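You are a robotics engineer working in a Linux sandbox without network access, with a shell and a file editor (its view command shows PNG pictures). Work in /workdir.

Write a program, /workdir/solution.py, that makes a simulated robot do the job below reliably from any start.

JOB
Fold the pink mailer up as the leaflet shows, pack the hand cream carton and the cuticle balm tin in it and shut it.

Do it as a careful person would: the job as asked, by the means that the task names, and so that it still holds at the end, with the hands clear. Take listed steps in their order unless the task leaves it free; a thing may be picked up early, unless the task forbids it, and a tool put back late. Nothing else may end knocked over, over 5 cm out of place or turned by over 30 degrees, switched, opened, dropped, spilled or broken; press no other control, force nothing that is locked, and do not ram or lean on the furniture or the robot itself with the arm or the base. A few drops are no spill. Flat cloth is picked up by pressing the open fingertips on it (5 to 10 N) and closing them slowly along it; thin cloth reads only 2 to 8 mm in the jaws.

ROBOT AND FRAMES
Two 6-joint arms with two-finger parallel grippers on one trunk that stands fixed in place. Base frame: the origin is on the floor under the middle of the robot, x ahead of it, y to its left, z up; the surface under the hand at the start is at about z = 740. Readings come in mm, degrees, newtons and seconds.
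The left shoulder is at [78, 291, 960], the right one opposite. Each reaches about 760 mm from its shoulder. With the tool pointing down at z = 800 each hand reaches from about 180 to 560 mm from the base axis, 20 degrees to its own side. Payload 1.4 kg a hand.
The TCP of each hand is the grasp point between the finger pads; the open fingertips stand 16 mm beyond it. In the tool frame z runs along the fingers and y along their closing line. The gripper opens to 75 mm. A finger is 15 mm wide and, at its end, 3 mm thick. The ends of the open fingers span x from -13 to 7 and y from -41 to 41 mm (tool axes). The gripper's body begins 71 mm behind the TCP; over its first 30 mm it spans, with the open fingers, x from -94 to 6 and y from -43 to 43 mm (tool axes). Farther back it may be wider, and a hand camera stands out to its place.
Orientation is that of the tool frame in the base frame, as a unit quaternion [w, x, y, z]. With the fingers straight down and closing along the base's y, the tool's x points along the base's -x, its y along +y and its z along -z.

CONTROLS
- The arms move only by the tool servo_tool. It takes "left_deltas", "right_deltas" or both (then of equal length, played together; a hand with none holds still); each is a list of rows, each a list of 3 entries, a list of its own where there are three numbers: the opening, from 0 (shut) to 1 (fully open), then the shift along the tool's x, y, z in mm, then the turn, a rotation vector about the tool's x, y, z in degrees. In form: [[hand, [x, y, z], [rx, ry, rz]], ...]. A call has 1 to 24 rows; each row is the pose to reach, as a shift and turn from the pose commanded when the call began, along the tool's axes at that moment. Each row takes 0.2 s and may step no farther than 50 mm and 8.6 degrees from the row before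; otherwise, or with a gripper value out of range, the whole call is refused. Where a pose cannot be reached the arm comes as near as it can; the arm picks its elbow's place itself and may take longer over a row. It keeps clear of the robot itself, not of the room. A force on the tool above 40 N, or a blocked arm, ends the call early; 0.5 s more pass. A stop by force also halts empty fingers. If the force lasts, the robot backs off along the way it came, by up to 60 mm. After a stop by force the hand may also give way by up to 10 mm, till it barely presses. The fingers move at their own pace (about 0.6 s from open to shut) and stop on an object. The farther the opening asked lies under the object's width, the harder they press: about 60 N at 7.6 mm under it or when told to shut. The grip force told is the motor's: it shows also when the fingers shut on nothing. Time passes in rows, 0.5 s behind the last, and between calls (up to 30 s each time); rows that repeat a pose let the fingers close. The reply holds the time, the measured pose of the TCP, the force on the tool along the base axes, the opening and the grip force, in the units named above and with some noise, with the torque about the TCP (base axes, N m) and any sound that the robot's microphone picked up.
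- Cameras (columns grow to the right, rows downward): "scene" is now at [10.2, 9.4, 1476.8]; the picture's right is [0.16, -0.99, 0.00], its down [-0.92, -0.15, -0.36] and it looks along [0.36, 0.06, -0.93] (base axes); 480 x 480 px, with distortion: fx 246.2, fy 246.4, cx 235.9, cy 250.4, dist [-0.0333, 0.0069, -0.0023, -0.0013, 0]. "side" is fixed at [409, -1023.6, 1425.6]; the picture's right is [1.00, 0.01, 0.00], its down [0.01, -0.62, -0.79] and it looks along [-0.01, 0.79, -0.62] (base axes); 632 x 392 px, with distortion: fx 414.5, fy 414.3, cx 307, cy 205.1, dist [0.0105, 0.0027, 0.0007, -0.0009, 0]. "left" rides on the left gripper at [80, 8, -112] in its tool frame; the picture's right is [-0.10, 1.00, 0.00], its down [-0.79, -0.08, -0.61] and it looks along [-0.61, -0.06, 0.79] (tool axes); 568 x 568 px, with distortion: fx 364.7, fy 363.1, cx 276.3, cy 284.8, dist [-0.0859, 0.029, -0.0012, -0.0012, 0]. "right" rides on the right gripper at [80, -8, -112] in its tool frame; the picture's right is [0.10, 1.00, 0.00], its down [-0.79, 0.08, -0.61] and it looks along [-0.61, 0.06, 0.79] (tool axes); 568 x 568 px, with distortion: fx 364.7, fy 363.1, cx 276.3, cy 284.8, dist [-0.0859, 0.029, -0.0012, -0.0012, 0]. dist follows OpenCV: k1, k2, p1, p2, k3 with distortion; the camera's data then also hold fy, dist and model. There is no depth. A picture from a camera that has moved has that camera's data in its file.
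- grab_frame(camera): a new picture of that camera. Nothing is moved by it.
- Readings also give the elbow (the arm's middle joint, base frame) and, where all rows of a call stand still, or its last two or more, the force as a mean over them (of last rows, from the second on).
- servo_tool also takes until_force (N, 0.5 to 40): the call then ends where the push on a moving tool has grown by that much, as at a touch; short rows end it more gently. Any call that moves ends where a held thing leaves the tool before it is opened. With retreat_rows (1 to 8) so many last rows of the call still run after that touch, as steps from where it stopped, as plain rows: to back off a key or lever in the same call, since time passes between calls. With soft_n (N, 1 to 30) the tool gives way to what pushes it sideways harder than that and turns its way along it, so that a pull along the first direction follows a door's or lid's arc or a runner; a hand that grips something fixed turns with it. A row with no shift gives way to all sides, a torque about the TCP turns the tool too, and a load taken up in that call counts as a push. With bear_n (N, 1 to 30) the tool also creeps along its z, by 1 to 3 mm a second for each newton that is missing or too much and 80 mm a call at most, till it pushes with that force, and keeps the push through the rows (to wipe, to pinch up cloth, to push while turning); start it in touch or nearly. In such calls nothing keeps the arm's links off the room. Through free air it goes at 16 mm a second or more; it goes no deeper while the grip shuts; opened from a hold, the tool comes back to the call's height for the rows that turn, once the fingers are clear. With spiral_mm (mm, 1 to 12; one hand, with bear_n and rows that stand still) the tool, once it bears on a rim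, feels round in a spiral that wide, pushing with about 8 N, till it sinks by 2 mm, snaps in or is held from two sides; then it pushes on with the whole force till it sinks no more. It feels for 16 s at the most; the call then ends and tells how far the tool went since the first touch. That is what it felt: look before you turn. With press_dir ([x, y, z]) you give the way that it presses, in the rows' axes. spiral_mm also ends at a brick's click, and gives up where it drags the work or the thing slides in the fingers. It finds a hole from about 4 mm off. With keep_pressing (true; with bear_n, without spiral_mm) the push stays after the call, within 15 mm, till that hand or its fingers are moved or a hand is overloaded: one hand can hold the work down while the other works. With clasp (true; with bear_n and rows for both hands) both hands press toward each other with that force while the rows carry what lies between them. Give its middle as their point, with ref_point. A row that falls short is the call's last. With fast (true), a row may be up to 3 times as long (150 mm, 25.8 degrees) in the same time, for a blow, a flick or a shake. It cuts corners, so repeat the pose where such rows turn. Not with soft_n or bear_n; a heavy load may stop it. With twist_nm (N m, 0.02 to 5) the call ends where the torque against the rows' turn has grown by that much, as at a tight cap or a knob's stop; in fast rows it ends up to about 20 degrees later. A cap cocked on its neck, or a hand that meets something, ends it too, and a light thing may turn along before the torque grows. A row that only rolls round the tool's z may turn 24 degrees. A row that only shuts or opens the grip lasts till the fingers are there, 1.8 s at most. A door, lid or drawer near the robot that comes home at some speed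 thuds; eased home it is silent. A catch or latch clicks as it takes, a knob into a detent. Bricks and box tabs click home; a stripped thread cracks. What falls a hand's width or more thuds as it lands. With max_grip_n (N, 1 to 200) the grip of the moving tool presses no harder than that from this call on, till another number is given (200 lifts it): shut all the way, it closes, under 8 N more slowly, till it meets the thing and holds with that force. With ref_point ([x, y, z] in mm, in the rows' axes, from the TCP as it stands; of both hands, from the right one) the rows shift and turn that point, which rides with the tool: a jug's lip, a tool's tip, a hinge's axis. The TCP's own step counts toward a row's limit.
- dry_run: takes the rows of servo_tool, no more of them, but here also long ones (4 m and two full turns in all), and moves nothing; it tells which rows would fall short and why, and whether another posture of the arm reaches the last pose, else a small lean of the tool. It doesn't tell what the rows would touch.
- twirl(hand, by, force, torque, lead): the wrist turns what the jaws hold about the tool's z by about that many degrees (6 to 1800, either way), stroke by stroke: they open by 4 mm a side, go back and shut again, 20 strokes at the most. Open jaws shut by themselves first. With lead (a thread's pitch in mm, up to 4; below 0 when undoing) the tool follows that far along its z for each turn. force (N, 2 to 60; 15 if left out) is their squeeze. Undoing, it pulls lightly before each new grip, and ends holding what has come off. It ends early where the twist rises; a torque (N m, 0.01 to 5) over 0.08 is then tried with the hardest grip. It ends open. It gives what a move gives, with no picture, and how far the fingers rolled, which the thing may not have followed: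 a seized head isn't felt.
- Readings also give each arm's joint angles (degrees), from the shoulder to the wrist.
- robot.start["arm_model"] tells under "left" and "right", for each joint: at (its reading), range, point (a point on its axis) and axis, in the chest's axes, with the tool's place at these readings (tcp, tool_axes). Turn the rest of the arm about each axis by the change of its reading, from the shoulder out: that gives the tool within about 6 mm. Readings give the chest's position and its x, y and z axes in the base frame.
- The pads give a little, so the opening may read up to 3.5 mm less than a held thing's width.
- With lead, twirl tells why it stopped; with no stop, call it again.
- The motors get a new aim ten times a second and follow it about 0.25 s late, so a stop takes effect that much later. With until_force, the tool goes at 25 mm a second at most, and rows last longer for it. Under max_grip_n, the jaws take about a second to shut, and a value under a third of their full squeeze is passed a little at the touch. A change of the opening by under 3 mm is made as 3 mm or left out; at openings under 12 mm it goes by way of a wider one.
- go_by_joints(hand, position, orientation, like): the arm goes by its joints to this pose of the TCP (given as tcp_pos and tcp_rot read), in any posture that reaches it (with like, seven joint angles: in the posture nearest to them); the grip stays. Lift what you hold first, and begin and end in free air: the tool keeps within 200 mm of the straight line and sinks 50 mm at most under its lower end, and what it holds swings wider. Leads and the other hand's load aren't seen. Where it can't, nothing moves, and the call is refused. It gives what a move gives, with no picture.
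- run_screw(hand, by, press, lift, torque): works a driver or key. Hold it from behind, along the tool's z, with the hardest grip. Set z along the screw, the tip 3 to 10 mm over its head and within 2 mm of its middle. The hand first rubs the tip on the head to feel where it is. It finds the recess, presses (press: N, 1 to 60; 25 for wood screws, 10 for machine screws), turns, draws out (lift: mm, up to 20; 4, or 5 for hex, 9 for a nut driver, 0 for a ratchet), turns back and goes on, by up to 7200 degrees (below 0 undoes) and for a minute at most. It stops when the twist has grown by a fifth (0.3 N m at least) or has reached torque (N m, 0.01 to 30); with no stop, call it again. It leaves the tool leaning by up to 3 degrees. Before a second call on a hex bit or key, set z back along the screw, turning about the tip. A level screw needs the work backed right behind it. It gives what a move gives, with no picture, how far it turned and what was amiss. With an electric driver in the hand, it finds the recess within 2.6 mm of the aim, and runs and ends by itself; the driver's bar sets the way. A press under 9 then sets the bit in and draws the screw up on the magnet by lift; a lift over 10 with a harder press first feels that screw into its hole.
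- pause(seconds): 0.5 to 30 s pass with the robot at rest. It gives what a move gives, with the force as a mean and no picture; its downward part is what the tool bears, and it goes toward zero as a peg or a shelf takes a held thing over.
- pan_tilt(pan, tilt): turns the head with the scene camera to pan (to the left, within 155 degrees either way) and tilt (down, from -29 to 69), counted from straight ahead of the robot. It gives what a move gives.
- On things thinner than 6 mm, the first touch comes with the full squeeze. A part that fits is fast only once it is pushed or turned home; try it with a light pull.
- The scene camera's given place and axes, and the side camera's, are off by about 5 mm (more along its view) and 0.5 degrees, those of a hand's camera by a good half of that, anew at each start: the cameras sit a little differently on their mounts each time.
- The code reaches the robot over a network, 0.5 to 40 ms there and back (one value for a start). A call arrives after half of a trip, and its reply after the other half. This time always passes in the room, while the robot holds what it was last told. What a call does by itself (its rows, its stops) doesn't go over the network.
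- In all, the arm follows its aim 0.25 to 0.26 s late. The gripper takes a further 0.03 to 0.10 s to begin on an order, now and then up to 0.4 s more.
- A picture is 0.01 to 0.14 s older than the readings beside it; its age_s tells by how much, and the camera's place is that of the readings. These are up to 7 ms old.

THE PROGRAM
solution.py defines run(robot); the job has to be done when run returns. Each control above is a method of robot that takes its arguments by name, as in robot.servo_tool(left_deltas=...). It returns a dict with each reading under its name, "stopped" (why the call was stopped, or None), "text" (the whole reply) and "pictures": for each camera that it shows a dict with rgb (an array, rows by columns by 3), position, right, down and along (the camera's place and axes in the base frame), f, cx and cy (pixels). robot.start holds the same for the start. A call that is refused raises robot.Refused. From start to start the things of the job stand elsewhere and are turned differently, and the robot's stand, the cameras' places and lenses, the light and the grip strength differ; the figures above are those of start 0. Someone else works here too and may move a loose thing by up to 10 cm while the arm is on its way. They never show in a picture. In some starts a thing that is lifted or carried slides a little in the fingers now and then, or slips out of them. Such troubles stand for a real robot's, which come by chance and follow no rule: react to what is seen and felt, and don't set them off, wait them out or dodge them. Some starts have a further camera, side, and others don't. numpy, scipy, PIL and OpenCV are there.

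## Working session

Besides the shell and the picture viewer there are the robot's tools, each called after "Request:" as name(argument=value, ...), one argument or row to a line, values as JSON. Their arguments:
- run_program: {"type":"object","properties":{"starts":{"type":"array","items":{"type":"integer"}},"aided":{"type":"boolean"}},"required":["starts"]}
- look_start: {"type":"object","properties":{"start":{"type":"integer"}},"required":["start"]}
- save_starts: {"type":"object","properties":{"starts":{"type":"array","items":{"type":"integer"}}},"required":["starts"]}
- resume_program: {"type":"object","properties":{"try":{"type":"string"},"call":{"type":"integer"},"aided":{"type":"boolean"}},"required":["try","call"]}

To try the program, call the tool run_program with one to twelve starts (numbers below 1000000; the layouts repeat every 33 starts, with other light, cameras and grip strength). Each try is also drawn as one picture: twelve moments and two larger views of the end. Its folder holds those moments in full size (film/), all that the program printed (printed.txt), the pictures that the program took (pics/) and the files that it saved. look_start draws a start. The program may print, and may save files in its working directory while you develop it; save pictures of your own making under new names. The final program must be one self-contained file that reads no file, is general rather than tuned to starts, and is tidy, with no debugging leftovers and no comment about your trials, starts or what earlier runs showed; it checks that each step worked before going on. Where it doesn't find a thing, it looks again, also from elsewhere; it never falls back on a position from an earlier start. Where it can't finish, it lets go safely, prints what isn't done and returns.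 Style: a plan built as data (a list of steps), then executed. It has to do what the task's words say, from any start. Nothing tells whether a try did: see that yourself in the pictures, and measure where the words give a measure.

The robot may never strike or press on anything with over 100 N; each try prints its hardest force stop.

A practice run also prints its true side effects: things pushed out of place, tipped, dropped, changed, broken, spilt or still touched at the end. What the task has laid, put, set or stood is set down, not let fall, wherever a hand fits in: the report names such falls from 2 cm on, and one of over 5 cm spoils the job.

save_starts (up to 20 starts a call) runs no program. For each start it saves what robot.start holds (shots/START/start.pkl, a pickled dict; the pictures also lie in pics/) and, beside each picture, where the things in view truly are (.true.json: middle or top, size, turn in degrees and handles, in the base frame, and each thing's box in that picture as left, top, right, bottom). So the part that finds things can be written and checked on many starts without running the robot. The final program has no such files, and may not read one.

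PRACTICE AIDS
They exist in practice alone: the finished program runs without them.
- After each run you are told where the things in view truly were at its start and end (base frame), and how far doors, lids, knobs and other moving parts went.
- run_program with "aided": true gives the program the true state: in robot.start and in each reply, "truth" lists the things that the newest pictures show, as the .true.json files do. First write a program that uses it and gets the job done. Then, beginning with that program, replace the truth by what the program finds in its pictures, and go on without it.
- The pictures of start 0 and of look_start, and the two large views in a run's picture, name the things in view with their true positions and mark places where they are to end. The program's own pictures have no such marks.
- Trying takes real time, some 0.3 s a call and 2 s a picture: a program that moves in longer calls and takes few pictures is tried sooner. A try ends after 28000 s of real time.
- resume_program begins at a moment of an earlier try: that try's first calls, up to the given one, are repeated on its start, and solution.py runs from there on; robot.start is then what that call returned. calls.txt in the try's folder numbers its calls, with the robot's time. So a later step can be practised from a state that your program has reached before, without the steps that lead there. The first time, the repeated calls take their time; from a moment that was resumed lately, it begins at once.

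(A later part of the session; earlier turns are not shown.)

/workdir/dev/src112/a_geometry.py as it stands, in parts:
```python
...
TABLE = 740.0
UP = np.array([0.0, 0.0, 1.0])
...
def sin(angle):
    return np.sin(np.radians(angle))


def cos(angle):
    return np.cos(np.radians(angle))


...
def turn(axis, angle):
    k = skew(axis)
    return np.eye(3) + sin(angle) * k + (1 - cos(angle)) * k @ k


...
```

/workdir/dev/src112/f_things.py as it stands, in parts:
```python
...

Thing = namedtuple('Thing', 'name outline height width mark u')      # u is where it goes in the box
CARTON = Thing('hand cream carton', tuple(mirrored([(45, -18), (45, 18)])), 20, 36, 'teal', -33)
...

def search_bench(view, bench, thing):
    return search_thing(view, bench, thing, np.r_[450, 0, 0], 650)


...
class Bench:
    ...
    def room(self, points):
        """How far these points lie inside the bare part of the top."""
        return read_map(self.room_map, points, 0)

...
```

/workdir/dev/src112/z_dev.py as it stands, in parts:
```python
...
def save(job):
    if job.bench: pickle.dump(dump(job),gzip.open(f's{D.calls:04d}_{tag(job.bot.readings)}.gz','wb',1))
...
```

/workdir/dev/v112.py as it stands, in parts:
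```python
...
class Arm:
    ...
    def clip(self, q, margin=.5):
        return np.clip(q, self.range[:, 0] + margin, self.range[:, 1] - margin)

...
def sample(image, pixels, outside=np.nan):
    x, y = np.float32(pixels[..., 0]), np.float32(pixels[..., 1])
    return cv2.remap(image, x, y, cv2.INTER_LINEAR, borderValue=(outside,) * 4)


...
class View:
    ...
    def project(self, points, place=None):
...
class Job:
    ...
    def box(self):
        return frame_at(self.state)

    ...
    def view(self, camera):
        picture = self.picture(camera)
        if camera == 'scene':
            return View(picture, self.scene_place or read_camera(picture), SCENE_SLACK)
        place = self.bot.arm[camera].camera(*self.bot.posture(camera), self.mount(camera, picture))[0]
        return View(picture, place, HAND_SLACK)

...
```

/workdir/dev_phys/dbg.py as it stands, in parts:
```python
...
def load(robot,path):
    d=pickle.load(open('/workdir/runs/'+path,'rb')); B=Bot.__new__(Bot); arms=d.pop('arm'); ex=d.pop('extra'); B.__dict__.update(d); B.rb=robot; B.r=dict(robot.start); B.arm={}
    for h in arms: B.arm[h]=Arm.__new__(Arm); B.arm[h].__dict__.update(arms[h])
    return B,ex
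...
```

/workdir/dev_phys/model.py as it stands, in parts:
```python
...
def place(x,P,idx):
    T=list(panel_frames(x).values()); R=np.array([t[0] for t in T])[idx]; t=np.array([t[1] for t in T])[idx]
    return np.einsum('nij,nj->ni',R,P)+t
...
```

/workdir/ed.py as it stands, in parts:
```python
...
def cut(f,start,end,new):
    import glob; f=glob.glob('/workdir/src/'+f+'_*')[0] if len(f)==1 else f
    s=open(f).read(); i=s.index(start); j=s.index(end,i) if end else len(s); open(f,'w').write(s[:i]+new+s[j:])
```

View /workdir/m1.png

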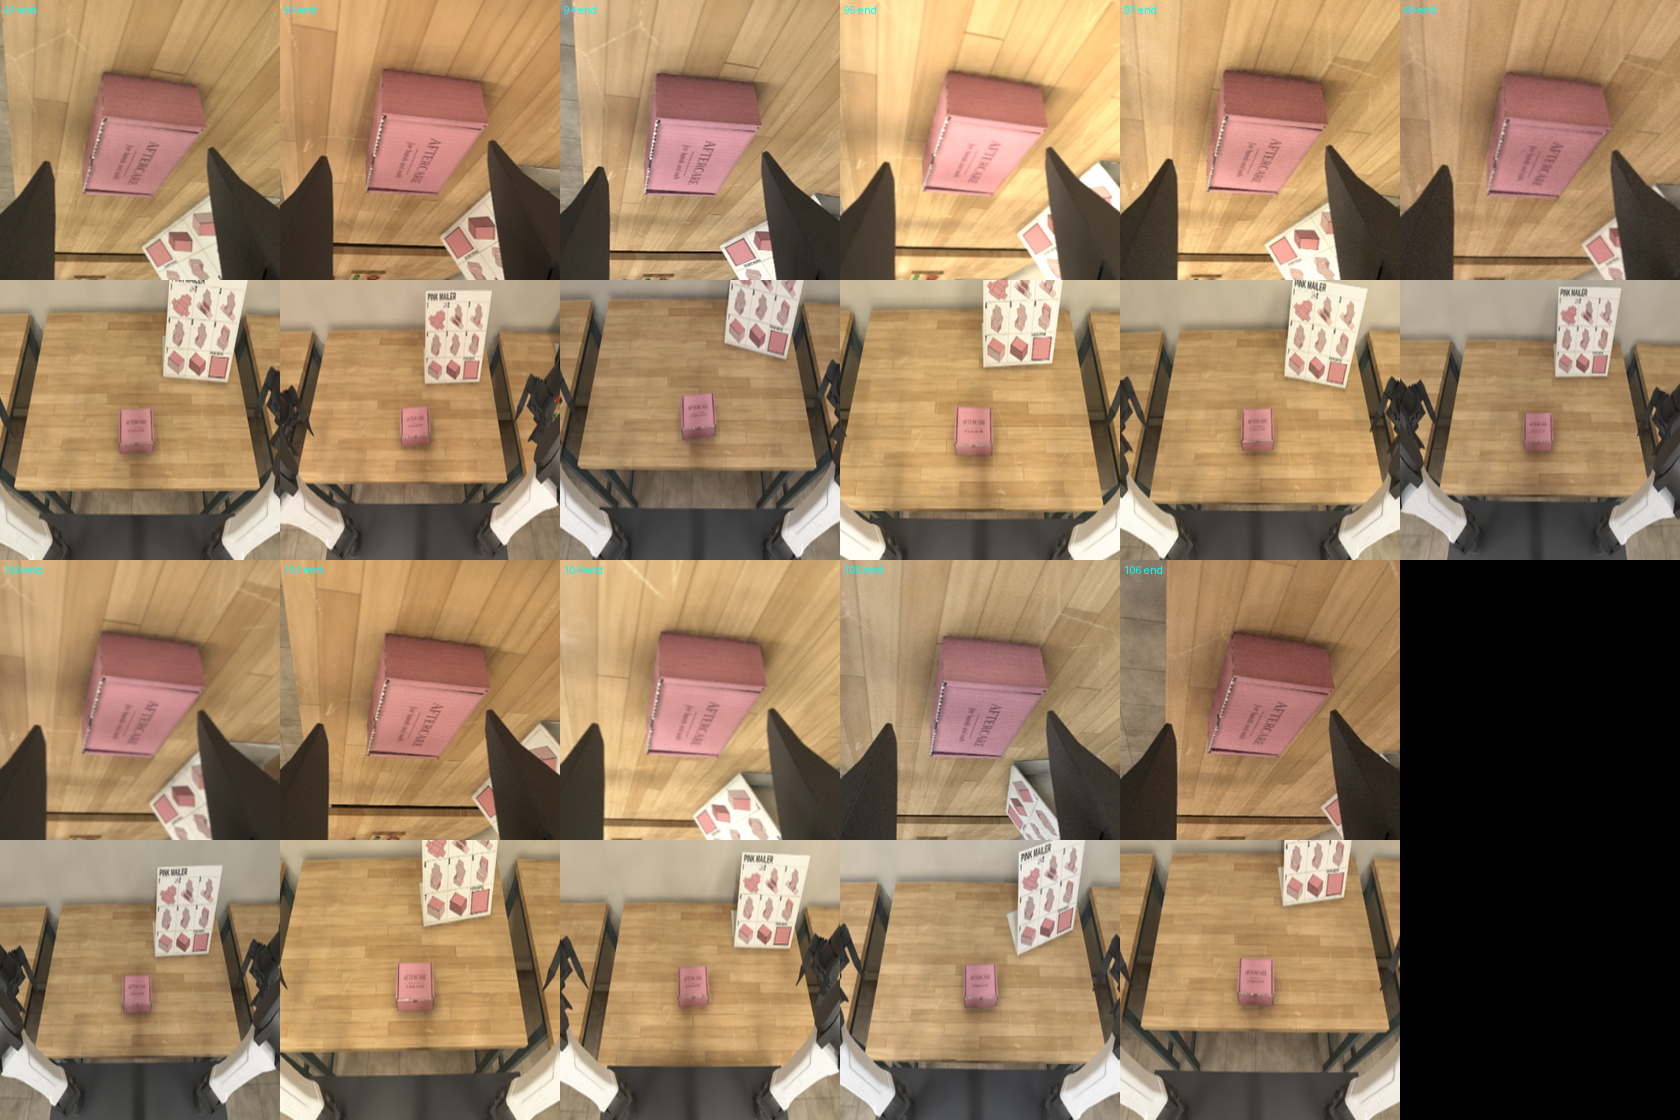

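```bash
cd /workdir && sed -n 1,110p src/e_vision.py; grep -n "def \|^[A-Z_, ]* = " src/b_arms.py src/a_geometry.py src/d_mailer.py | cut -c1-170; cat src/z_dev.py e8.py e7.py x.py u15.py; cat mk.sh sh.sh
```

```text
# =============================================================================================================== vision

CELL, MAP_CORNER, MAP_SIZE = 4.0, np.array([0.0, -900.0]), (250, 450)     # a map of the table; its rows run along x
HAND_SLACK, SCENE_SLACK = np.r_[.7, .7, .7, 1, 1, 1], np.r_[1, 1, 1, .5, .5, .5]


def to_cells(p):
    return ((np.asarray(p)[..., :2] - MAP_CORNER) / CELL)[..., ::-1]


def map_points(z=TABLE):
    x, y = np.indices(MAP_SIZE) * CELL + MAP_CORNER[:, None, None]
    return np.stack([x, y, np.full(MAP_SIZE, z)], -1)


def sample(image, pixels, outside=np.nan):
    x, y = np.float32(pixels[..., 0]), np.float32(pixels[..., 1])
    return cv2.remap(image, x, y, cv2.INTER_LINEAR, borderValue=(outside,) * 4)


def nudged(place, by):
    return place[0] + by[:3], from_rotvec(by[3:] / LEVER) @ place[1]


class View:
    """A picture and its camera's place, which may be off by about `slack`."""

    def __init__(self, picture, place, slack):
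        self.place, self.slack = place, np.array(slack, float)
        self.focal = np.array([picture['f'], picture.get('fy', picture['f'])])
        self.centre, self.dist = np.array([picture['cx'], picture['cy']]), np.array(picture.get('dist', [0.0] * 5))
        self.rgb = cv2.GaussianBlur(np.float32(picture['rgb']), (0, 0), .8)
        red, green, blue = np.moveaxis(self.rgb, -1, 0)
        self.light = (red + green + blue) / 3
        self.lit = self.light > .45 * np.percentile(self.light, 85)      # the hands are dark
        pink = (red + blue - 2 * green) / (3 * self.light + 150)
        pink = (pink - np.clip(np.percentile(pink[self.lit], 15) + .005, -.04, .005)) / .1
        glare = np.clip((blue - 195) / 50, 0, 1) * np.clip((red - 235) / 15, 0, 1)      # card burns out to white
        self.pink = np.float32(pink + .6 * glare)
        self.card = np.float32(np.where(pink > .5, 1, np.where(self.lit & (glare < .7), -1, 0)))
        warmth, verdure = np.log((red + 20) / (blue + 20)), np.log((green + 20) / (red + 20))
        wood = (self.card < 0) & (warmth > np.percentile(warmth[self.card < 0], 93) - .2)
        cool = np.median(warmth[wood]) - warmth
        self.wood = np.float32((self.card < 0) & (np.abs(cool) < .18) & (self.light > .7 * np.median(self.light[wood])))
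        self.pale, self.gold = np.clip(cool / .12 - 1, 0, 1) * (pink < .5), np.clip(-cool / .15 - 1, 0, 1)
        self.teal = np.clip((verdure - np.median(verdure[wood]) - .23) / .08, 0, 1)

    def project(self, points, place=None):
        at, look = place or self.place
        seen = (points - at) @ look
        x, y = (seen[..., i] / np.maximum(seen[..., 2], 1e-3) for i in (0, 1))
        k1, k2, p1, p2, k3 = self.dist
        r2 = np.minimum(x * x + y * y, 3.0)
        gain = 1 + r2 * (k1 + r2 * (k2 + r2 * k3))
        return self.centre + self.focal * np.stack([x * gain + 2 * p1 * x * y + p2 * (r2 + 2 * x * x),
                                                    y * gain + 2 * p2 * x * y + p1 * (r2 + 2 * y * y)], -1)

    def rays(self, pixels, place=None):
        matrix = np.array([[self.focal[0], 0, self.centre[0]], [0, self.focal[1], self.centre[1]], [0, 0, 1]])
        flat = cv2.undistortPoints(np.reshape(pixels, (-1, 1, 2)).astype(float), matrix, self.dist).reshape(-1, 2)
        return np.c_[flat, np.ones(len(flat))] @ (place or self.place)[1].T

    def shadow(self, points):
        """The places on the table that these points hide."""
        at = self.place[0]
        return at + (points - at) * ((TABLE - at[2]) / np.minimum(points[:, 2:] - at[2], -20))

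    def from_above(self, image, z=TABLE):
        return sample(image, self.project(map_points(z)), 0)


def outline_map(view, state):
    """The cells of the table's map that the mailer covers in this view."""
    covered = np.zeros(MAP_SIZE, np.float32)
    for corners in panel_corners(state):
        cv2.fillPoly(covered, [np.int32(to_cells(view.shadow(corners)) * 8)], 1, shift=3)
    return covered


def search_mailer(view, state, turns):
    """The pose, anywhere on the table and turned by one of `turns`, that covers the pink in the view best."""
    seen = view.from_above(view.card)
    for tried in (turns, (-3, 0, 3), (-1.5, 0, 1.5)):
        found = []
        for by in tried:
            turned = np.r_[state[:2], state[2] + by, state[3:]]
            covered = outline_map(view, turned)
            x, y, w, h = cv2.boundingRect(np.uint8(covered))
            scores = cv2.matchTemplate(np.pad(seen, 30), covered[y:y + h, x:x + w], cv2.TM_CCORR)
            _, score, _, (column, row) = cv2.minMaxLoc(scores)
            turned[:2] += CELL * np.array([row - 30 - y, column - 30 - x])
            found.append((score / covered.sum(), score, turned))
        share, _, state = max(found, key=lambda f: f[1])
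    return state, share


Rim = namedtuple('Rim', 'points index normal kind pixels weight', defaults=(None, None))
OUTLINE, CUT, SHADE = range(3)      # an edge shows against the table, as a line of bare card, or as a change of shade


def visible_rim(state, view, place, chosen=RIM):
    """The points of the panels' edges that a view should show."""
    frames, index, (at, look) = panel_frames(state), chosen[:, 4].astype(int), place
    points, normal = np.c_[chosen[:, :2], np.full(len(chosen), CARD / 2)], np.c_[chosen[:, 2:4], np.zeros(len(chosen))]
    where = placed(frames, points, index)
    pixels, depth = view.project(where, place), (where - at) @ look[:, 2]
    along, out, up = (view.project(placed(frames, points + d, index), place) - pixels
                      for d in (np.cross(UP, normal), normal, UP * CARD))
src/b_arms.py:5:HANDS = ('left', 'right')
src/b_arms.py:6:OTHER = {'left': 'right', 'right': 'left'}
src/b_arms.py:7:SIDE = {'left': -1, 'right': 1}                     # the sign of u on a hand's side, with the lid away from the robot
src/b_arms.py:8:JOINTS = [0, 1, 3, 4, 5, 6]                         # of the seven readings, those that move
src/b_arms.py:9:TIP = np.array([0, 0, 16.0])                        # from the TCP to the fingertips
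src/b_arms.py:10:STIFFNESS = np.array([80, 80, 80, 10, 10, 10.0])    # N m per radian
src/b_arms.py:11:FRICTION = np.array([.24, .8, .5, .35, .42, .42])   # how far a joint trails its command
src/b_arms.py:12:TRAIL = FRICTION + [.12, 0, 0, 0, 0, 0]             # the same, with the play of the first joint
src/b_arms.py:13:BIAS = np.array([0, 0, -.1, 0, 0, 0])
src/b_arms.py:14:LEVER = 300.0                                       # turns of a camera are counted in mm at this distance
src/b_arms.py:17:CAL_MEAN = np.r_[np.zeros(6), 0, .04, .06, .27, .27, 0, .12, .05, .05, .22, .15, .05, 0, 0, 0, 0, -.5, 0, np.zeros(6)]
src/b_arms.py:18:CAL_SIGMA = np.r_[.8, .6, .6, 1.5, 1.5, 1.5, 1e-3, .03, .05, .15, .15, 1e-3, .07, .05, .05, .15, .15, .15,
src/b_arms.py:22:HAND_HULL = np.array([[80 + x, y, z - 128] for x in (-20, 20) for y in (-20, 20) for z in (-20, 20)]
src/b_arms.py:25:WRIST = np.array([-44, 0, -160.0])
src/b_arms.py:26:SMALL_LEANS = np.radians(sorted(product((0, -4, 4), range(-12, 13, 2), [0]), key=lambda v: 3 * abs(v[0]) + abs(v[1])))
src/b_arms.py:29:def clear_of_plate(tip, tool, margin=0):
src/b_arms.py:35:def read_pose(readings, hand):
src/b_arms.py:40:def read_camera(picture):
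src/b_arms.py:47:    def __init__(self, start, hand):
src/b_arms.py:56:    def chain(self, q):
src/b_arms.py:66:    def pose(self, q):
src/b_arms.py:69:    def clip(self, q, margin=.5):
src/b_arms.py:72:    def inverse(self, tcp, tool, q, margin=0):
src/b_arms.py:83:    def gravity(self, q):
src/b_arms.py:93:    def true_chain(self, q, lag=0):
src/b_arms.py:102:    def solve(self, tip, tool, q=None):
src/b_arms.py:115:    def nearly(self, tip, tool, q=None):
src/b_arms.py:120:    def between(self, first, last, t):
src/b_arms.py:127:    def give(self, q, push):
src/b_arms.py:132:    def camera(self, q, lag, mount):
src/b_arms.py:143:    def reach(self, p):
src/b_arms.py:146:    def outward(self, p):
src/b_arms.py:149:    def radial(self, p, lean=None):
src/b_arms.py:154:    def eased(self, p, tool):
src/a_geometry.py:19:TABLE = 740.0
src/a_geometry.py:20:UP = np.array([0.0, 0.0, 1.0])
src/a_geometry.py:27:def sin(angle):
src/a_geometry.py:31:def cos(angle):
src/a_geometry.py:35:def wrap(angle):
src/a_geometry.py:39:def length(v):
src/a_geometry.py:43:def unit(v):
src/a_geometry.py:47:def bearing(v):
src/a_geometry.py:51:def heading(angle):
src/a_geometry.py:55:def skew(a):
src/a_geometry.py:59:def turn(axis, angle):
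src/a_geometry.py:64:def from_rotvec(v):
src/a_geometry.py:68:def to_rotvec(matrix):
src/a_geometry.py:72:def angle_between(a, b):
src/a_geometry.py:76:def nearest_rotation(matrix):
src/a_geometry.py:81:def tool_axes(z, x):
src/a_geometry.py:91:    def __init__(self, origin, axes):
src/a_geometry.py:94:    def point(self, *p):
src/a_geometry.py:97:    def vector(self, *v):
src/a_geometry.py:100:    def local(self, p):
src/a_geometry.py:103:    def tool(self, z, x):
src/a_geometry.py:107:def frame_at(pose):
src/d_mailer.py:5:CARD = 3.0
src/d_mailer.py:6:WALL, LID, SIDE_WALL, RIDGE = 56.5, 109.5, 93.3, 163.1
src/d_mailer.py:7:TUCK = 229.2
src/d_mailer.py:12:def arc(u, v, radius, first, last):
src/d_mailer.py:16:def mirrored(half):
src/d_mailer.py:20:def blank_panels():
src/d_mailer.py:40:PANELS = blank_panels()
src/d_mailer.py:41:CREASES = list(PANELS)[1:]
src/d_mailer.py:42:SLOT = {name: 3 + i for i, name in enumerate(CREASES)}      # a state is the floor's x, y and turn, then the creases
src/d_mailer.py:45:def changed(state, angles):
src/d_mailer.py:52:def panel_frames(state):
src/d_mailer.py:63:def panel_corners(state, z=CARD / 2):
src/d_mailer.py:68:def rim_samples():
src/d_mailer.py:84:RIM = rim_samples()
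src/d_mailer.py:87:def placed(frames, points, index):
src/d_mailer.py:93:def first_hit(frames, origin, rays, skip):
# ---- dev hooks
import pickle,os,time,traceback,sys,glob,gzip
np.set_printoptions(precision=1,suppress=True,linewidth=200)
class D: calls=0; T={}; fresh={}; off=None; out=None; top=None; depth=0; subst=True; stop=None; skip=None
def log(*a):
    D.out=D.out or open('log.txt','w'); print(D.calls,*a,file=D.out,flush=True)
_call=Bot.call
def call(self,control,**kw):
    before={h:read_pose(self.readings,h) for h in HANDS}
    try: r=_call(self,control,**kw)
    except Trouble as e: log('  !! REFUSED',e); raise
    finally: D.calls+=1
    for h in HANDS:
        if h+'_deltas' in kw and (self.push[h].any() or r['stopped']) and length(self.sent[h][0]-before[h][0])>45:
            now=read_pose(self.readings,h); print(D.calls,h,'B' if 'blocked' in (r['stopped'] or '') else 'S' if r['stopped'] else '-','rows',len(kw[h+'_deltas']),'cmd %.0f'%length(kw[h+'_deltas'][-1][1]),'moved %.0f'%length(now[0]-before[h][0]),'lag %.0f %.0f'%(length(self.sent[h][0]-now[0]),angle_between(self.sent[h][1],now[1])),'F %.0f'%length(r[h+'_wrist_force']),self.sent_q[h]-self.joints(h),file=open('push.txt','a'))
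    if control=='go_by_joints' and length(read_pose(self.readings,kw['hand'])[0]-kw['position'])>3: log('  !! rebase moved',kw['hand'],read_pose(self.readings,kw['hand'])[0]-kw['position'])
    for t in r.get('truth',[]) if control=='grab_frame' else []: D.T[t['name']]=t; D.fresh[t['name']]=D.calls
    odd=[l for l in r['text'].split('\n') if l and not l.startswith(('t:','left_','right_','chest','head','left joints','right joints','stops so','picture','left camera','right camera'))]
    if control!='grab_frame' and (odd or r['stopped']): log('  !!',[o[:170] for o in odd],*['%s:%d'%(f.name,f.lineno-globals()[f.name].__code__.co_firstlineno) for f in traceback.extract_stack() if f.name in globals() and callable(globals()[f.name]) and f.name not in('send','call','attempt','achieve','run')][-1:],'F',*[round(length(r[h+'_wrist_force'])) for h in HANDS])
    return r
Bot.call=call
def zipped(p):
    p=dict(p); p['rgb']=cv2.imencode('.png',p['rgb'])[1]; return p
_vinit=View.__init__
def vinit(self,picture,place,slack): _vinit(self,picture,place,slack); self.picture=picture
View.__init__=vinit
def keep(tag,views,**extra):
    pickle.dump(dict(views=[(zipped(v.picture),v.place,v.slack) for v in views],T=dict(D.T),fresh=dict(D.fresh),calls=D.calls,off=D.off,**extra),open(f'k{D.calls:04d}_{tag}.pkl','wb'))
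def true_name(n):
    w=n.split(); return 'pink mailer '+({'front':'front wall','back':'back wall','lid':'lid','tuck':'tuck flap'}.get(n) or w[0]+' '+{'outer':'outer wall','top':'wall top','inner':'inner wall','wing':'lid wing'}.get(w[1],' '.join(w[1:])))
def to_cal(t):
    p=np.array([*t['centre'][:2],t['yaw']],float)
    if D.off is None: return p
    a,b=D.off; return np.r_[b[:2]+turn(UP,b[2]-a[2])[:2,:2]@(p[:2]-a[:2]),p[2]+b[2]-a[2]]
def true_state(like,age=4):
    if 'pink mailer' not in D.T: return None
    x=np.r_[to_cal(D.T['pink mailer']),[D.T[true_name(n)]['now'] if D.fresh.get(true_name(n),-99)>=D.calls-age else np.nan for n in CREASES]]
    x[2]=like[2]+wrap(x[2]-like[2]); return x
SHORT=[''.join(w[0] for w in n.split()).upper() if ' ' in n else n for n in CREASES]
def show(x,t=None):
    if t is None: return f'{x[:3]} '+' '.join(f'{n}={a:.0f}' for n,a in zip(SHORT,x[3:]) if a>2.5)
    return f'{t[:3]} err{x[:3]-t[:3]} '+' '.join(f'{n}={b:.0f}'+(f'({a-b:+.0f})' if abs(a-b)>2.5 else '') if b==b else f'{n}~{a:.0f}' for n,a,b in zip(SHORT,x[3:],t[3:]) if a>2.5 or b>2.5)
_calibrate=Job.calibrate
def calibrate(self):
    _calibrate(self)
    if 'pink mailer' in D.T: D.off=(to_cal(D.T['pink mailer']),self.state[:3].copy()); D.off[0][2]=D.off[1][2]+wrap(D.off[0][2]-D.off[1][2]); log('offset',D.off[1]-D.off[0])
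    log('blank',self.state[:3],'edge',self.bench.edge,'lead',self.lead,things(self))
def things(job): return ' '.join(f"{t.name[-6:]} {job.things.get(t.name)}"+(f" true {to_cal(D.T[t.name])}" if t.name in D.T else '') for t in (CARTON,TIN))
PLAN[0]=PLAN[0]._replace(action=calibrate)
_interpret=Job.interpret
def interpret(self,views,*a):
    prior,moved,c=self.state.copy(),set(self.moved),time.process_time(); t=true_state(prior); keep('look',views,fixed=set(self.fixed),seen=self.seen.copy(),prior=prior,moved=moved,true=t,things=dict(self.things))
    try: _interpret(self,views,*a); bad=None
    except Trouble as e: bad=e
    log(f'  look {time.process_time()-c:.1f}s',bad or '',show(self.state,t))
    if t is not None and D.subst:
        e=np.nan_to_num(self.state-t)
        for h in HANDS: e[SLOT[h+' inner']]+=e[SLOT[h+' top']]; e[SLOT[h+' top']]=0
        e=np.abs(e); wrong=e>np.r_[9,9,3,np.full(len(CREASES),12)]
        if bad or wrong.any(): log('  SUBST',[n for n,w in zip(['x','y','yaw']+SHORT,wrong) if w]); self.state=np.where(np.isnan(t),self.state,t); self.moved=set(); self.seen=self.state.copy()
    elif bad: raise bad
    elif t is not None and np.abs(np.nan_to_num(self.state-t)[:2]).max()>6: log('  POSE WRONG')
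Job.interpret=interpret
_refine=Job.refine
def refine(self,hand,*a):
    prior=self.state.copy(); got=[]; view=self.view; self.view=lambda c:got.append(view(c)) or got[-1]
    try: return _refine(self,hand,*a)
    finally: del self.view; t=true_state(prior,1); keep('refine',got,prior=prior,true=t); log('  refine',hand,self.state[:3]-prior[:3],'' if t is None else f'err {self.state[:3]-t[:3]}')
Job.refine=refine
_search=search_thing
def search_thing(view,bench,thing,pose,*a):
    p,s=_search(view,bench,thing,pose,*a); log('  thing',thing.name[-6:],p,f'{s:.2f}','err %s'%(p-to_cal(D.T[thing.name])) if thing.name in D.T else '')
    if view.focal[0]>300: keep('thing',[view],name=thing.name,pose=pose,args=a)
    return p,s
def dump(job):
    b=job.bot; return dict(job={k:v for k,v in vars(job).items() if k not in('bot','bench')},bench=job.bench and vars(job.bench),bot={k:v for k,v in vars(b).items() if k not in('robot','arm','readings')},
        readings={k:v for k,v in b.readings.items() if k not in('pictures','truth')},arm={h:vars(a) for h,a in b.arm.items()},D={k:getattr(D,k) for k in('calls','T','fresh','off','top')})
def undump(job,s,robot):
    vars(job).update(seen=s['job']['state'].copy(),lid_home=False,fixed=set(),doubted=None); vars(job).update(s['job']); job.packed=set(getattr(job,'packed',())); job.bench=Bench.__new__(Bench); vars(job.bench).update(s['bench']); job.bot=b=Bot.__new__(Bot); vars(b).update(s['bot']); b.robot=robot; b.readings=s['readings']; b.arm={}
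    for h in HANDS: b.arm[h]=Arm.__new__(Arm); vars(b.arm[h]).update(s['arm'][h])
    for k,v in s['D'].items(): setattr(D,k,v)
def tag(r): return f"{r['t']:.1f}_{r['left_tcp_pos'][0]:.1f}_{r['right_tcp_pos'][1]:.1f}"
_init=Job.__init__
def init(self,robot):
    if robot.start['t']==0: return _init(self,robot)
    me=np.float64(tag(robot.start).split('_')); f=min(sorted(glob.glob('/workdir/runs/*/s0*.gz'))[::-1],key=lambda f:length(np.float64(os.path.basename(f)[:-3].split('_')[1:])-me)); log(me); undump(self,pickle.load(gzip.open(f)),robot); D.skip=D.top; log('resumed',f); self.bot.readings.update(robot.start); self.bot.restart(); resumed(self)
def resumed(job): pass
Job.__init__=init
class Halt(BaseException): pass
_achieve=achieve
def achieve(job,step):
    if D.skip and D.skip!=step.name: return
    D.skip=None
    if not D.depth:
        D.top=step.name
        if D.stop and step.name.startswith(D.stop): save(job); raise Halt
    D.depth+=1
    try: _achieve(job,step)
    finally: D.depth-=1
def save(job):
    if job.bench: pickle.dump(dump(job),gzip.open(f's{D.calls:04d}_{tag(job.bot.readings)}.gz','wb',1))
_attempt=attempt
def attempt(job,step):
    save(job); log('STEP',step.name,f"t={job.bot.readings['t']:.0f}")
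    try: _attempt(job,step)
    except Trouble: raise
    except Exception: log(traceback.format_exc()); raise
_print=print
def print(*a,**k):
    if 'file' not in k: log('PRINT',*a)
    _print(*a,**k)
_run=run
def run(robot):
    try: _run(robot); log('END')
    except Halt: log('HALT')
    except Exception: log(traceback.format_exc()); raise
D.trace=0; D.job=None; D.cams=()
def loc(p): return frame_at(D.tx).local(p)
def trace(bot,r,hands,note=''):
    for c in D.cams: r=bot.call('grab_frame',camera=c)
    for t in r.get('truth',[]): D.T[t['name']]=t; D.fresh[t['name']]=D.calls
    x=true_state(D.job.state,len(D.cams)); D.tx=x
    log('   >',note,x[:3],' '.join(f'{n}={a:.0f}' for n,a in zip(SHORT,x[3:]) if abs(a)>2.5),'|',*[f"{h[0]}{loc(bot.tip(h)[0]).round()} d{(bot.tip(h)[0]-bot.arm[h].pose(bot.sent_q[h])[0]-bot.arm[h].pose(bot.sent_q[h])[1]@TIP-(bot.tip(h)[0]-read_pose(bot.readings,h)[0]-read_pose(bot.readings,h)[1]@TIP))@D.job.box.axes} w{bot.opening(h):.0f}".replace('. ',' ').replace('.]',']') for h in hands])
_send=Bot.send
def send(self,rows,*a,**o):
    if not D.trace or not rows: return _send(self,rows,*a,**o)
    for k in range(0,max(map(len,rows.values())),D.trace):
        try: _send(self,{h:r[k:k+D.trace] for h,r in rows.items()},*a,**o)
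        finally: trace(self,self.readings,[h for h in HANDS if self.tip(h)[0][2]<TABLE+190])
Bot.send=send
D.traced={}
_attempt2=attempt
def attempt(job,step):
    D.job=job; D.trace=next((v for k,v in D.traced.items() if step.name.startswith(k)),0); _attempt2(job,step)
D.subst=False
def begin(robot,lid,tuck,pose=(437.6,.2,269.8),src='106_start83/s0071'):
    job=Job.__new__(Job); undump(job,pickle.load(gzip.open(glob.glob(f'/workdir/runs/{src}*')[0])),robot); bot=job.bot; bot.readings.update(robot.start); D.job=job
    job.state=changed(np.r_[pose,np.full(16,90.)],{'lid':lid,'tuck':tuck,'left wing':95,'right wing':95}); job.seen=job.state.copy()
    job.fix({f'{h} {n}':a for h in HANDS for n,a in (('top',86),('inner',94),('front ear',90),('back ear',90))}); job.packed={CARTON.name,TIN.name}
    bot.restart(); bot.width={'left':75,'right':75}; job.look(); return job
def finish(job,first):
    try:
        for step in PLAN[[s.name for s in PLAN].index(first):]: achieve(job,step)
    except Trouble as e: log('FAILED',e)
    log('shut',shut(job))
D.subst=False; D.stop='put the'
def run(robot):
    job=begin(robot,0,22); D.cams=('scene','right'); D.traced={'stand the lid':3}
    g=globals(); ins=Bot.insist
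    def insist(self,h):
        trace(self,None,[h],'before'); ins(self,h); trace(self,None,[h],'after')
    Bot.insist=insist
    mv=Bot.move
    def weak(s,p,*a,**k):
        if 'left' in p and any(w.push is not None and length(w.push[:3])>1 for w in p['left']): p={'left':[w._replace(push=w.push*.8) for w in p['left']]}
        mv(s,p,*a,**k)
    Bot.move=weak; attempt(job,PLAN[-3]); Bot.move=mv
    attempt(job,PLAN[-2]); g['TUCKED']=0; attempt(job,PLAN[-1]); g['TUCKED']=70
    finish(job,'shut the lid')
# replay looks of an unaided run from its pictures
exec(open('st.py').read())
from t6 import overlay
def views_of(job,run,ns):
    V=[]
    for n,c in zip(ns,('left','right','scene')):
        p=json.load(open(f'runs/{run}/pics/{n}_{c}.json')); p=p.get('camera',p) if isinstance(p.get('camera'),dict) else p; p['rgb']=np.array(Image.open(f'runs/{run}/pics/{n}_{c}.png').convert('RGB'))
        if c=='scene': v=View(p,job.scene_place,SCENE_SLACK)
        else:
            arm=job.bot.arm[c]; s0=start(1000); (tcp,tool),(at,look)=read_pose(s0,c),read_camera(s0['pictures'][c]); mount=((at-tcp)@tool,tool.T@look)
            at,look=read_camera(p); tool=look@mount[1].T; q,e=arm.inverse(at-tool@mount[0],tool,job.bot.aim_q[c]); v=View(p,arm.camera(q,0,mount)[0],3*HAND_SLACK)
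        v.picture=p; V.append(v)
    return V
if __name__=='__main__':
    job=load_job('runs/106_start83/s0071*')
    job.state=changed(np.r_[428,-7,273,np.full(16,90.)],{'lid':0,'tuck':22,'left wing':95,'right wing':95}); job.seen=job.state.copy()
    job.fix({f'{h} {n}':a for h in HANDS for n,a in (('top',86),('inner',94),('front ear',90),('back ear',90))})
    ims=[]
    for ns,ex in (((622,623,624),{}),((639,640,641),{'tuck':68,'lid':0}),((657,658,659),{'lid':40}),((685,686,687),{'lid':90,'tuck':90})):
        V=views_of(job,'105_start83',ns); job.expect(ex); job.interpret(V); print(ns,job.state[:7])
        f=fit_mailer(job.state,np.r_[.01,np.zeros(18)],V); ims+=[overlay(v,job.state,p,1.3) for v,p in zip(V,f.places)]
    sheet(ims[3:9],3)
#!/bin/bash
# mk.sh [experiment.py]  -> solution.py (no argument: the final program)
cd /workdir; if [ -z "$1" ]; then cat src/[a-y]_*.py > solution.py; else cat src/[a-z]_*.py "$@" > solution.py; fi; python3 -c "import ast;ast.parse(open('solution.py').read())"
#!/bin/bash
grep -v refine runs/$1*/log.txt | sed -E 's/ (front|back|L[FB]E|R[FB]E|[LR][OTIW])[=~][-0-9]+(\([-+0-9]+\))?//g; s/ +/ /g; s/\[ /[/g' | cut -c1-200
```

```bash
cd /workdir && python - <<'E'
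from PIL import Image, ImageDraw
import glob,json
import numpy as np
W=300
ims=[]
for s in (92,95):
    fs=sorted(glob.glob(f'runs/112_start{s}/pics/*_right.json'))
    sel=[f for f in fs if (lambda p: abs(p[1])<60 and 900<p[2]<1030 and p[0]<400)(json.load(open(f))['position'])]
    for f in sel[-2:]:
        p=Image.open(f[:-5]+'.png').convert('RGB').resize((W,W),Image.LANCZOS); ImageDraw.Draw(p).text((4,4),f'{s} '+f[-14:-5],fill=(0,255,255)); ims.append(p)
im=Image.new('RGB',(W*len(ims),W))
for i,p in enumerate(ims): im.paste(p,(i*W,0))
im.save('m1.png')
E
```

```text
(no output)
```

View /workdir/m1.png

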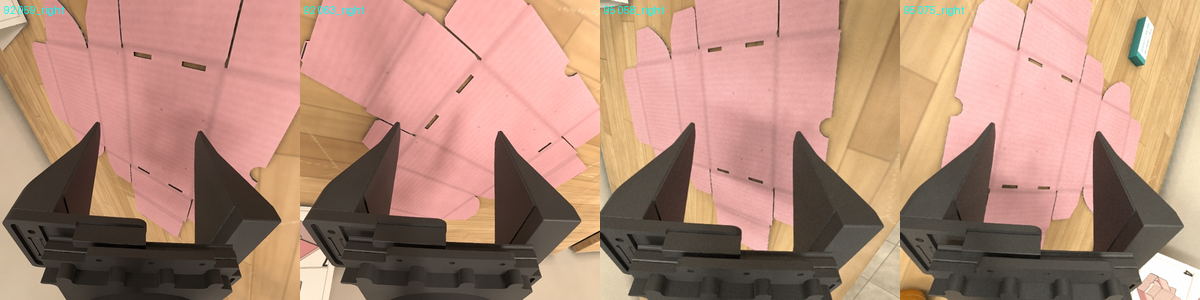

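```bash
cd /workdir && ./mk.sh e7.py && cat st.py | head -40; sed -n 20,34p src/b_arms.py; sed -n 100,165p src/b_arms.py; python - <<'E'
from PIL import Image, ImageDraw
import glob,json
W=300
ims=[]
for s in (92,95):
    fs=sorted(glob.glob(f'runs/112_start{s}/pics/*_scene.png'))
    for f in (fs[-6],fs[-5]):
        p=Image.open(f).convert('RGB').crop((180,150,300,270)).resize((W,W),Image.LANCZOS); ImageDraw.Draw(p).text((4,4),f'{s} '+f[-13:-4],fill=(0,255,255)); ims.append(p)
im=Image.new('RGB',(W*len(ims),W))
for i,p in enumerate(ims): im.paste(p,(i*W,0))
im.save('m1.png')
E
```

```text
exec(open('lib.py').read())
import gzip
def load_job(pattern):
    s=pickle.load(gzip.open(sorted(glob.glob(pattern))[0])); job=Job.__new__(Job); vars(job).update(s['job']); job.bench=Bench.__new__(Bench); vars(job.bench).update(s['bench']); job.bot=b=Bot.__new__(Bot); vars(b).update(s['bot']); b.readings=s['readings']; b.arm={}
    for h in HANDS: b.arm[h]=Arm.__new__(Arm); vars(b.arm[h]).update(s['arm'][h])
    return job

# Points round the hand, from the fingertips in the tool's axes: camera, rails and wrist.
HAND_HULL = np.array([[80 + x, y, z - 128] for x in (-20, 20) for y in (-20, 20) for z in (-20, 20)]
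                     + [[x, y, z] for x in (-94, 6) for y in (-50, 50) for z in (-80, -110)]
                     + [[x, y, -210] for x in (-84, -4) for y in (-40, 40)] + [[0, 0, 0]], float)
WRIST = np.array([-44, 0, -160.0])
SMALL_LEANS = np.radians(sorted(product((0, -4, 4), range(-12, 13, 2), [0]), key=lambda v: 3 * abs(v[0]) + abs(v[1])))


def clear_of_plate(tip, tool, margin=0):
    """Whether the hand keeps off the plate that the arms stand on."""
    hull = tip + HAND_HULL @ tool.T
    return not ((hull[:, 0] < 168 + margin) & (hull[:, 2] < 852 + margin)).any()


        return tilt @ p + shift, tilt @ rot, points @ tilt.T + shift, axes @ tilt.T, load, play

    def solve(self, tip, tool, q=None):
        """The readings at which the fingertips truly have this pose, with the elbow bent and the hand clear of the
        robot; None if there are none."""
        if q is None:
            q = np.array([-bearing(tip - self.foot), 45, 75, 45, 90, 0.0])
        tcp = tip - tool @ TIP
        q, error = self.inverse(tcp, tool, q)
        for _ in range(2):
            (p, rot), (true_p, true_rot) = self.pose(q), self.true_chain(q)[:2]
            q, error = self.inverse(tcp + p - true_p, tool @ true_rot.T @ rot, q, 1.5)
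        from_shoulder = np.linalg.norm(tip + HAND_HULL @ tool.T - self.chain(q)[2][1], axis=1).min()
        return q if error < 1 and q[2] > 30 and from_shoulder > 80 and clear_of_plate(tip, tool) else None

    def nearly(self, tip, tool, q=None):
        """As solve, but the tool leans a little if it has to; best about its closing line, so that both tips stay."""
        solutions = (self.solve(tip, tool @ from_rotvec(lean), q) for lean in SMALL_LEANS)
        return next((found for found in solutions if found is not None), None)

    def between(self, first, last, t):
        """A posture on the way from one to another, raised where the joints alone would let the hand dip."""
        q = first + (last - first) * t
        p, tool = self.pose(q)
        dip = (1 - t) * self.pose(first)[0][2] + t * self.pose(last)[0][2] - p[2]
        return self.inverse(p + dip * UP, tool, q, 1.5)[0] if dip > 1 else q

    def give(self, q, push):
        """How far the soft joints give way under a force and torque at the fingertips."""
        p, rot, points, axes = self.chain(q)
        return np.degrees(np.c_[np.cross(axes, p + rot @ TIP - points) / 1000, axes] @ push / STIFFNESS)

    def camera(self, q, lag, mount):
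        """The true place of the hand's camera, and how it changes with the calibration."""
        p, rot, points, axes, load, play = self.true_chain(q, lag)
        at = p + rot @ (mount[0] + self.cal[24:27])
        look = rot @ from_rotvec(np.radians(self.cal[27:30])) @ mount[1]
        degree, zero = np.pi / 180, np.zeros((3, 3))
        joints = np.r_[np.cross(axes, at - points).T, LEVER * axes.T] * degree
        tilt = np.r_[-skew(at - self.points[0]), LEVER * np.eye(3)] * degree
        return (at, look), np.c_[joints, joints * load, joints * play, np.r_[np.eye(3), zero], tilt,
                                 np.r_[rot, zero], np.r_[zero, LEVER * degree * rot]]

    def reach(self, p):
        return length((p - self.foot)[:2])

    def outward(self, p):
        return unit((p - self.foot) * [1, 1, 0])

    def radial(self, p, lean=None):
        """The tool at p with its camera towards the arm's foot and its tip leaning outwards."""
        lean = max(-10, (self.reach(p) - 375) / 5) if lean is None else lean
        return tool_axes(self.outward(p) * sin(lean) - UP * cos(lean), -self.outward(p))

    def eased(self, p, tool):
        """The tool, leaned outwards as far as the wrist and the elbow need at p."""
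        possible = []
        for lean in range(0, 70, 3):
            leaned = turn(np.cross(self.outward(p), UP), lean) @ tool
            q = self.solve(p, leaned)
            if q is not None and q[3] < 82 and q[2] > 38:
                return leaned
            possible += [leaned] * (q is not None)
        return possible[0] if possible else tool
```

View /workdir/m1.png

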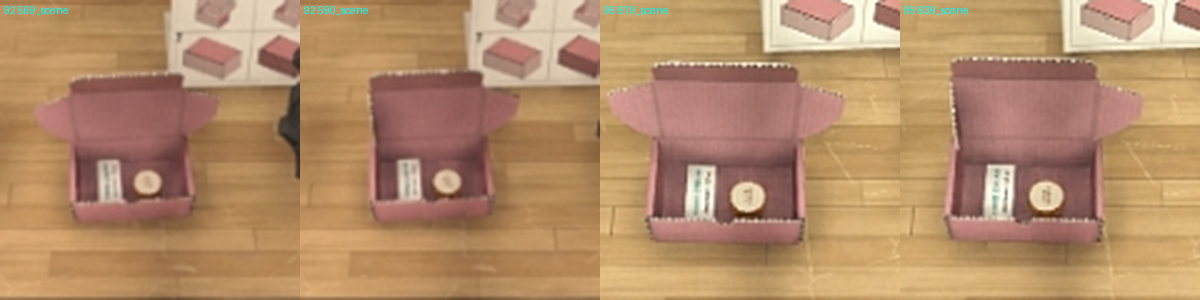

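Request:
run_program(
  starts=[96],
  aided=true,
)

```text
start 96: the program ran to its end; ended at 93 s after 70 calls; force stops 0; side effects: none; picture: runs/113_start96/film.png
truly, at the start (base frame, mm): pink mailer middle [485.0, -23.0, 741.0], turned 136.0 degrees; hand cream carton middle [438.0, 234.0, 750.0], turned 102.0 degrees; pink mailer inside top [483.0, -26.0, 743.0], turned 136.0 degrees; cuticle balm tin middle [371.0, -339.0, 749.0], turned -117.0 degrees; pink mailer lid middle [364.0, -149.0, 741.0], turned to -0.0 degrees (shut 90.0, open 0.0); pink mailer tuck flap middle [307.0, -208.0, 741.0], turned to -0.0 degrees (shut 90.0, open 0.0); pink mailer right lid wing middle [288.0, -76.0, 741.0], turned to 0.0 degrees (shut 90.0, open 0.0); pink mailer back wall middle [424.0, -87.0, 741.0], turned to -0.0 degrees (shut 90.0, open 0.0); pink mailer right back ear middle [342.0, -6.0, 741.0], turned to 0.0 degrees (shut 90.0, open 0.0); pink mailer left lid wing middle [439.0, -222.0, 741.0], turned to 0.0 degrees (shut 90.0, open 0.0); pink mailer left back ear middle [508.0, -165.0, 741.0], turned to 0.0 degrees (shut 90.0, open 0.0); pink mailer right outer wall middle [395.0, 64.0, 741.0], turned to -0.0 degrees (shut 90.0, open 0.0); pink mailer right wall top middle [370.0, 88.0, 741.0], turned to 0.0 degrees (shut 90.0, open 0.0); pink mailer right inner wall middle [346.0, 112.0, 741.0], turned to 0.0 degrees (shut 90.0, open 0.0); pink mailer left outer wall middle [575.0, -110.0, 741.0], turned to -0.0 degrees (shut 90.0, open 0.0); pink mailer left wall top middle [600.0, -134.0, 741.0], turned to 0.0 degrees (shut 90.0, open 0.0)
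truly, at the end (base frame, mm): pink mailer middle [485.0, -23.0, 741.0], turned 136.0 degrees; hand cream carton middle [438.0, 234.0, 750.0], turned 102.0 degrees; pink mailer inside top [483.0, -26.0, 743.0], turned 136.0 degrees; cuticle balm tin middle [371.0, -339.0, 749.0], turned -117.0 degrees; pink mailer right inner wall middle [346.0, 112.0, 741.0], turned to 0.0 degrees (shut 90.0, open 0.0); pink mailer left lid wing middle [439.0, -222.0, 741.0], turned to 0.0 degrees (shut 90.0, open 0.0); pink mailer right wall top middle [370.0, 88.0, 741.0], turned to 0.0 degrees (shut 90.0, open 0.0); pink mailer right front ear middle [463.0, 119.0, 741.0], turned to -0.0 degrees (shut 90.0, open 0.0); pink mailer tuck flap middle [307.0, -208.0, 741.0], turned to -0.0 degrees (shut 90.0, open 0.0); pink mailer right outer wall middle [395.0, 64.0, 741.0], turned to -0.0 degrees (shut 90.0, open 0.0); pink mailer lid middle [364.0, -149.0, 741.0], turned to -0.0 degrees (shut 90.0, open 0.0); pink mailer left back ear middle [508.0, -165.0, 741.0], turned to 0.0 degrees (shut 90.0, open 0.0); pink mailer right back ear middle [342.0, -6.0, 741.0], turned to 0.0 degrees (shut 90.0, open 0.0); pink mailer back wall middle [424.0, -87.0, 741.0], turned to -0.0 degrees (shut 90.0, open 0.0); pink mailer front wall middle [546.0, 40.0, 741.0], turned to 0.0 degrees (shut 90.0, open 0.0); pink mailer right lid wing middle [288.0, -76.0, 741.0], turned to 0.0 degrees (shut 90.0, open 0.0)
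truly, parts that move: pink mailer lid turns from 90 (shut) to 0 (open) degrees: -0 at the start, -0 to -0 on the way, -0 at the end; pink mailer tuck flap turns from 90 (shut) to 0 (open) degrees: -0 at the start, -0 to -0 on the way, -0 at the end; pink mailer right lid wing turns from 90 (shut) to 0 (open) degrees: 0 at the start, 0 to 0 on the way, 0 at the end; pink mailer back wall turns from 90 (shut) to 0 (open) degrees: -0 at the start, -0 to -0 on the way, -0 at the end; pink mailer right back ear turns from 90 (shut) to 0 (open) degrees: 0 at the start, 0 to 0 on the way, 0 at the end; pink mailer left lid wing turns from 90 (shut) to 0 (open) degrees: 0 at the start, 0 to 0 on the way, 0 at the end; pink mailer left back ear turns from 90 (shut) to 0 (open) degrees: 0 at the start, 0 to 0 on the way, 0 at the end; pink mailer right outer wall turns from 90 (shut) to 0 (open) degrees: -0 at the start, -0 to -0 on the way, -0 at the end
```

```bash
cd /workdir && cat ed.py lib.py | head -40; python - <<'E'
exec(open('ed.py').read())
cut('f',"Thing = namedtuple(","def search_bench",'''# A thing's bodies are its corners as it lies and, for the tin, as it stands on its rim, which it may do after a slip.
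# Its pose is x, y, its turn and the number of its body. u is where it goes in the box.
Thing = namedtuple('Thing', 'name bodies width mark u')
DISC = np.array([(24.5 * cos(a), 24.5 * sin(a), z) for a in range(0, 360, 15) for z in (0, 18)])
CARTON = Thing('hand cream carton', [np.array(list(product((-45, 45), (-18, 18), (0, 20))))], 36, 'teal', -33)
TIN = Thing('cuticle balm tin', [DISC, DISC[:, ::-1] + [-9, 0, 24.5]], 49, 'gold', 25)


def on_rim(pose):
    return pose[3] == 1


def search_thing(view, bench, thing, pose, radius, floor=0):
    """The pose within `radius` at which the view shows the thing best, and how well (1 at best)."""
    mark = getattr(view, thing.mark)
    evidence = np.float32(np.where(view.lit, 2 * np.maximum(view.pale, mark) - 1, mark - (view.pink > .3)))
    top, at = thing.bodies[0][:, 2].max(), view.place[0] - (TABLE + floor) * UP
    for radius, cell, turns in ((radius, 3, range(0, 180, 10)), (9, 1, range(-9, 10))):
        half, margin = int(radius / cell), int(85 / cell)
        x, y = (np.indices((2 * (half + margin) + 1,) * 2) - half - margin) * cell + pose[:2, None, None]
        points = np.stack([x, y, np.full(x.shape, TABLE + floor + top)], -1)
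        pixels, places = view.project(points), points[margin:-margin, margin:-margin]
        on_bench = bench.room(places) + bench.room(places + [40, 0, 0]) > 0      # the robot may hide the near edge
        seen, marked, found = sample(evidence, pixels, 0), sample(mark, pixels, 0), []
        for k, yaw in ((k, pose[2] + by) for k, body in enumerate(thing.bodies) for by in turns
                       if body is not DISC or by == 0):
            corners = thing.bodies[k] @ turn(UP, yaw).T
            rays = corners + np.r_[pose[:2], 0] - at
            outline = corners + rays * (top - corners[:, 2:]) / rays[:, 2:]
            hull = cv2.convexHull(np.int32((outline[:, 1::-1] / cell + margin) * 16))
            inside = cv2.fillConvexPoly(np.zeros((2 * margin + 1,) * 2, np.uint8), hull, 255, cv2.LINE_AA, 4) / 255
            ring = cv2.dilate(inside, cv2.getStructuringElement(cv2.MORPH_ELLIPSE, (18 // cell + 1,) * 2)) - inside
            shape = cv2.matchTemplate(seen, np.float32(inside / inside.sum() - ring / ring.sum()) / 2, cv2.TM_CCORR)
            colour = cv2.matchTemplate(marked, np.float32(inside / inside.sum()), cv2.TM_CCORR)
            _, score, _, (column, row) = cv2.minMaxLoc(shape * np.clip(colour / .04, 0, 1) * on_bench)
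            found.append((score * .9 ** k, np.r_[pose[:2] + cell * np.array([row - half, column - half]), yaw, k]))
        score, pose = max(found, key=lambda f: f[0])
    return pose, score


''')
E
sed -n 1,62p src/f_things.py | tail -22; ./mk.sh; ls runs/*/k*_thing.pkl | wc -l; sed -n 105,112p src/a_geometry.py
```

```text
def sub(f,a,b,n=1):
    import glob; f=glob.glob('/workdir/src/'+f+'_*')[0] if len(f)==1 else f
    s=open(f).read(); assert a in s,(f,a); open(f,'w').write(s.replace(a,b) if n==0 else s.replace(a,b,n))
def cut(f,start,end,new):
    import glob; f=glob.glob('/workdir/src/'+f+'_*')[0] if len(f)==1 else f
    s=open(f).read(); i=s.index(start); j=s.index(end,i) if end else len(s); open(f,'w').write(s[:i]+new+s[j:])
import glob,json,pickle,time,sys,os
from PIL import Image,ImageDraw
for _f in sorted(glob.glob('/workdir/src/[a-y]_*.py')): exec(compile(open(_f).read(),_f,'exec'))
np.set_printoptions(precision=1,suppress=True,linewidth=170)
def truth(s):
    T={}
    for f in glob.glob(f'/workdir/shots/{s}/pics/*.true.json'):
        for t in json.load(open(f))['things']: T[t['name']]=t
    return T
def start(s): return pickle.load(open(f'/workdir/shots/{s}/start.pkl','rb'))
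def true_pose(s): m=truth(s)['pink mailer']; return np.array([*m['centre'][:2],m['yaw']])
def sheet(ims,cols,path='v.png'):
    ims=[Image.fromarray(np.uint8(np.clip(i,0,255))) if isinstance(i,np.ndarray) else i for i in ims]; w=max(i.width for i in ims); h=max(i.height for i in ims)
    S=Image.new('RGB',(w*cols,h*((len(ims)+cols-1)//cols)))
    for k,i in enumerate(ims): S.paste(i,(k%cols*w,k//cols*h))
    S.save(path)
def kept(path):
    k=pickle.load(open(path,'rb')); V=[]
    for p,place,slack in k['views']: p=dict(p); p['rgb']=cv2.imdecode(p['rgb'],1); v=View(p,place,slack); v.picture=p; V.append(v)
    k['views']=V; return k
        score, pose = max(found, key=lambda f: f[0])
    return pose, score


def search_bench(view, bench, thing):
    return search_thing(view, bench, thing, np.r_[450, 0, 0], 650)


def read_map(chart, points, outside):
    return sample(chart, to_cells(points).reshape(-1, *np.shape(points)[-2:-1] or [1], 2), outside).squeeze()


class Bench:
    """The bench top as the scene camera shows it: where it ends and where something else stands on it."""

    def __init__(self, view, state):
        blank = outline_map(view, state) > 0
        card = blank | (view.from_above(view.card) > .5)
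        wood = view.from_above(view.wood) > .5
        _, parts = cv2.connectedComponents(cv2.morphologyEx(np.uint8(wood | card), cv2.MORPH_OPEN, np.ones((5, 5))))
        bare = parts == np.bincount(parts[blank], minlength=2)[1:].argmax() + 1
        wood = cv2.morphologyEx(np.uint8(bare & wood), cv2.MORPH_OPEN, np.ones((5, 5)))
546


def frame_at(pose):
    return Frame(np.array([pose[0], pose[1], TABLE]), turn(UP, pose[2]))
```

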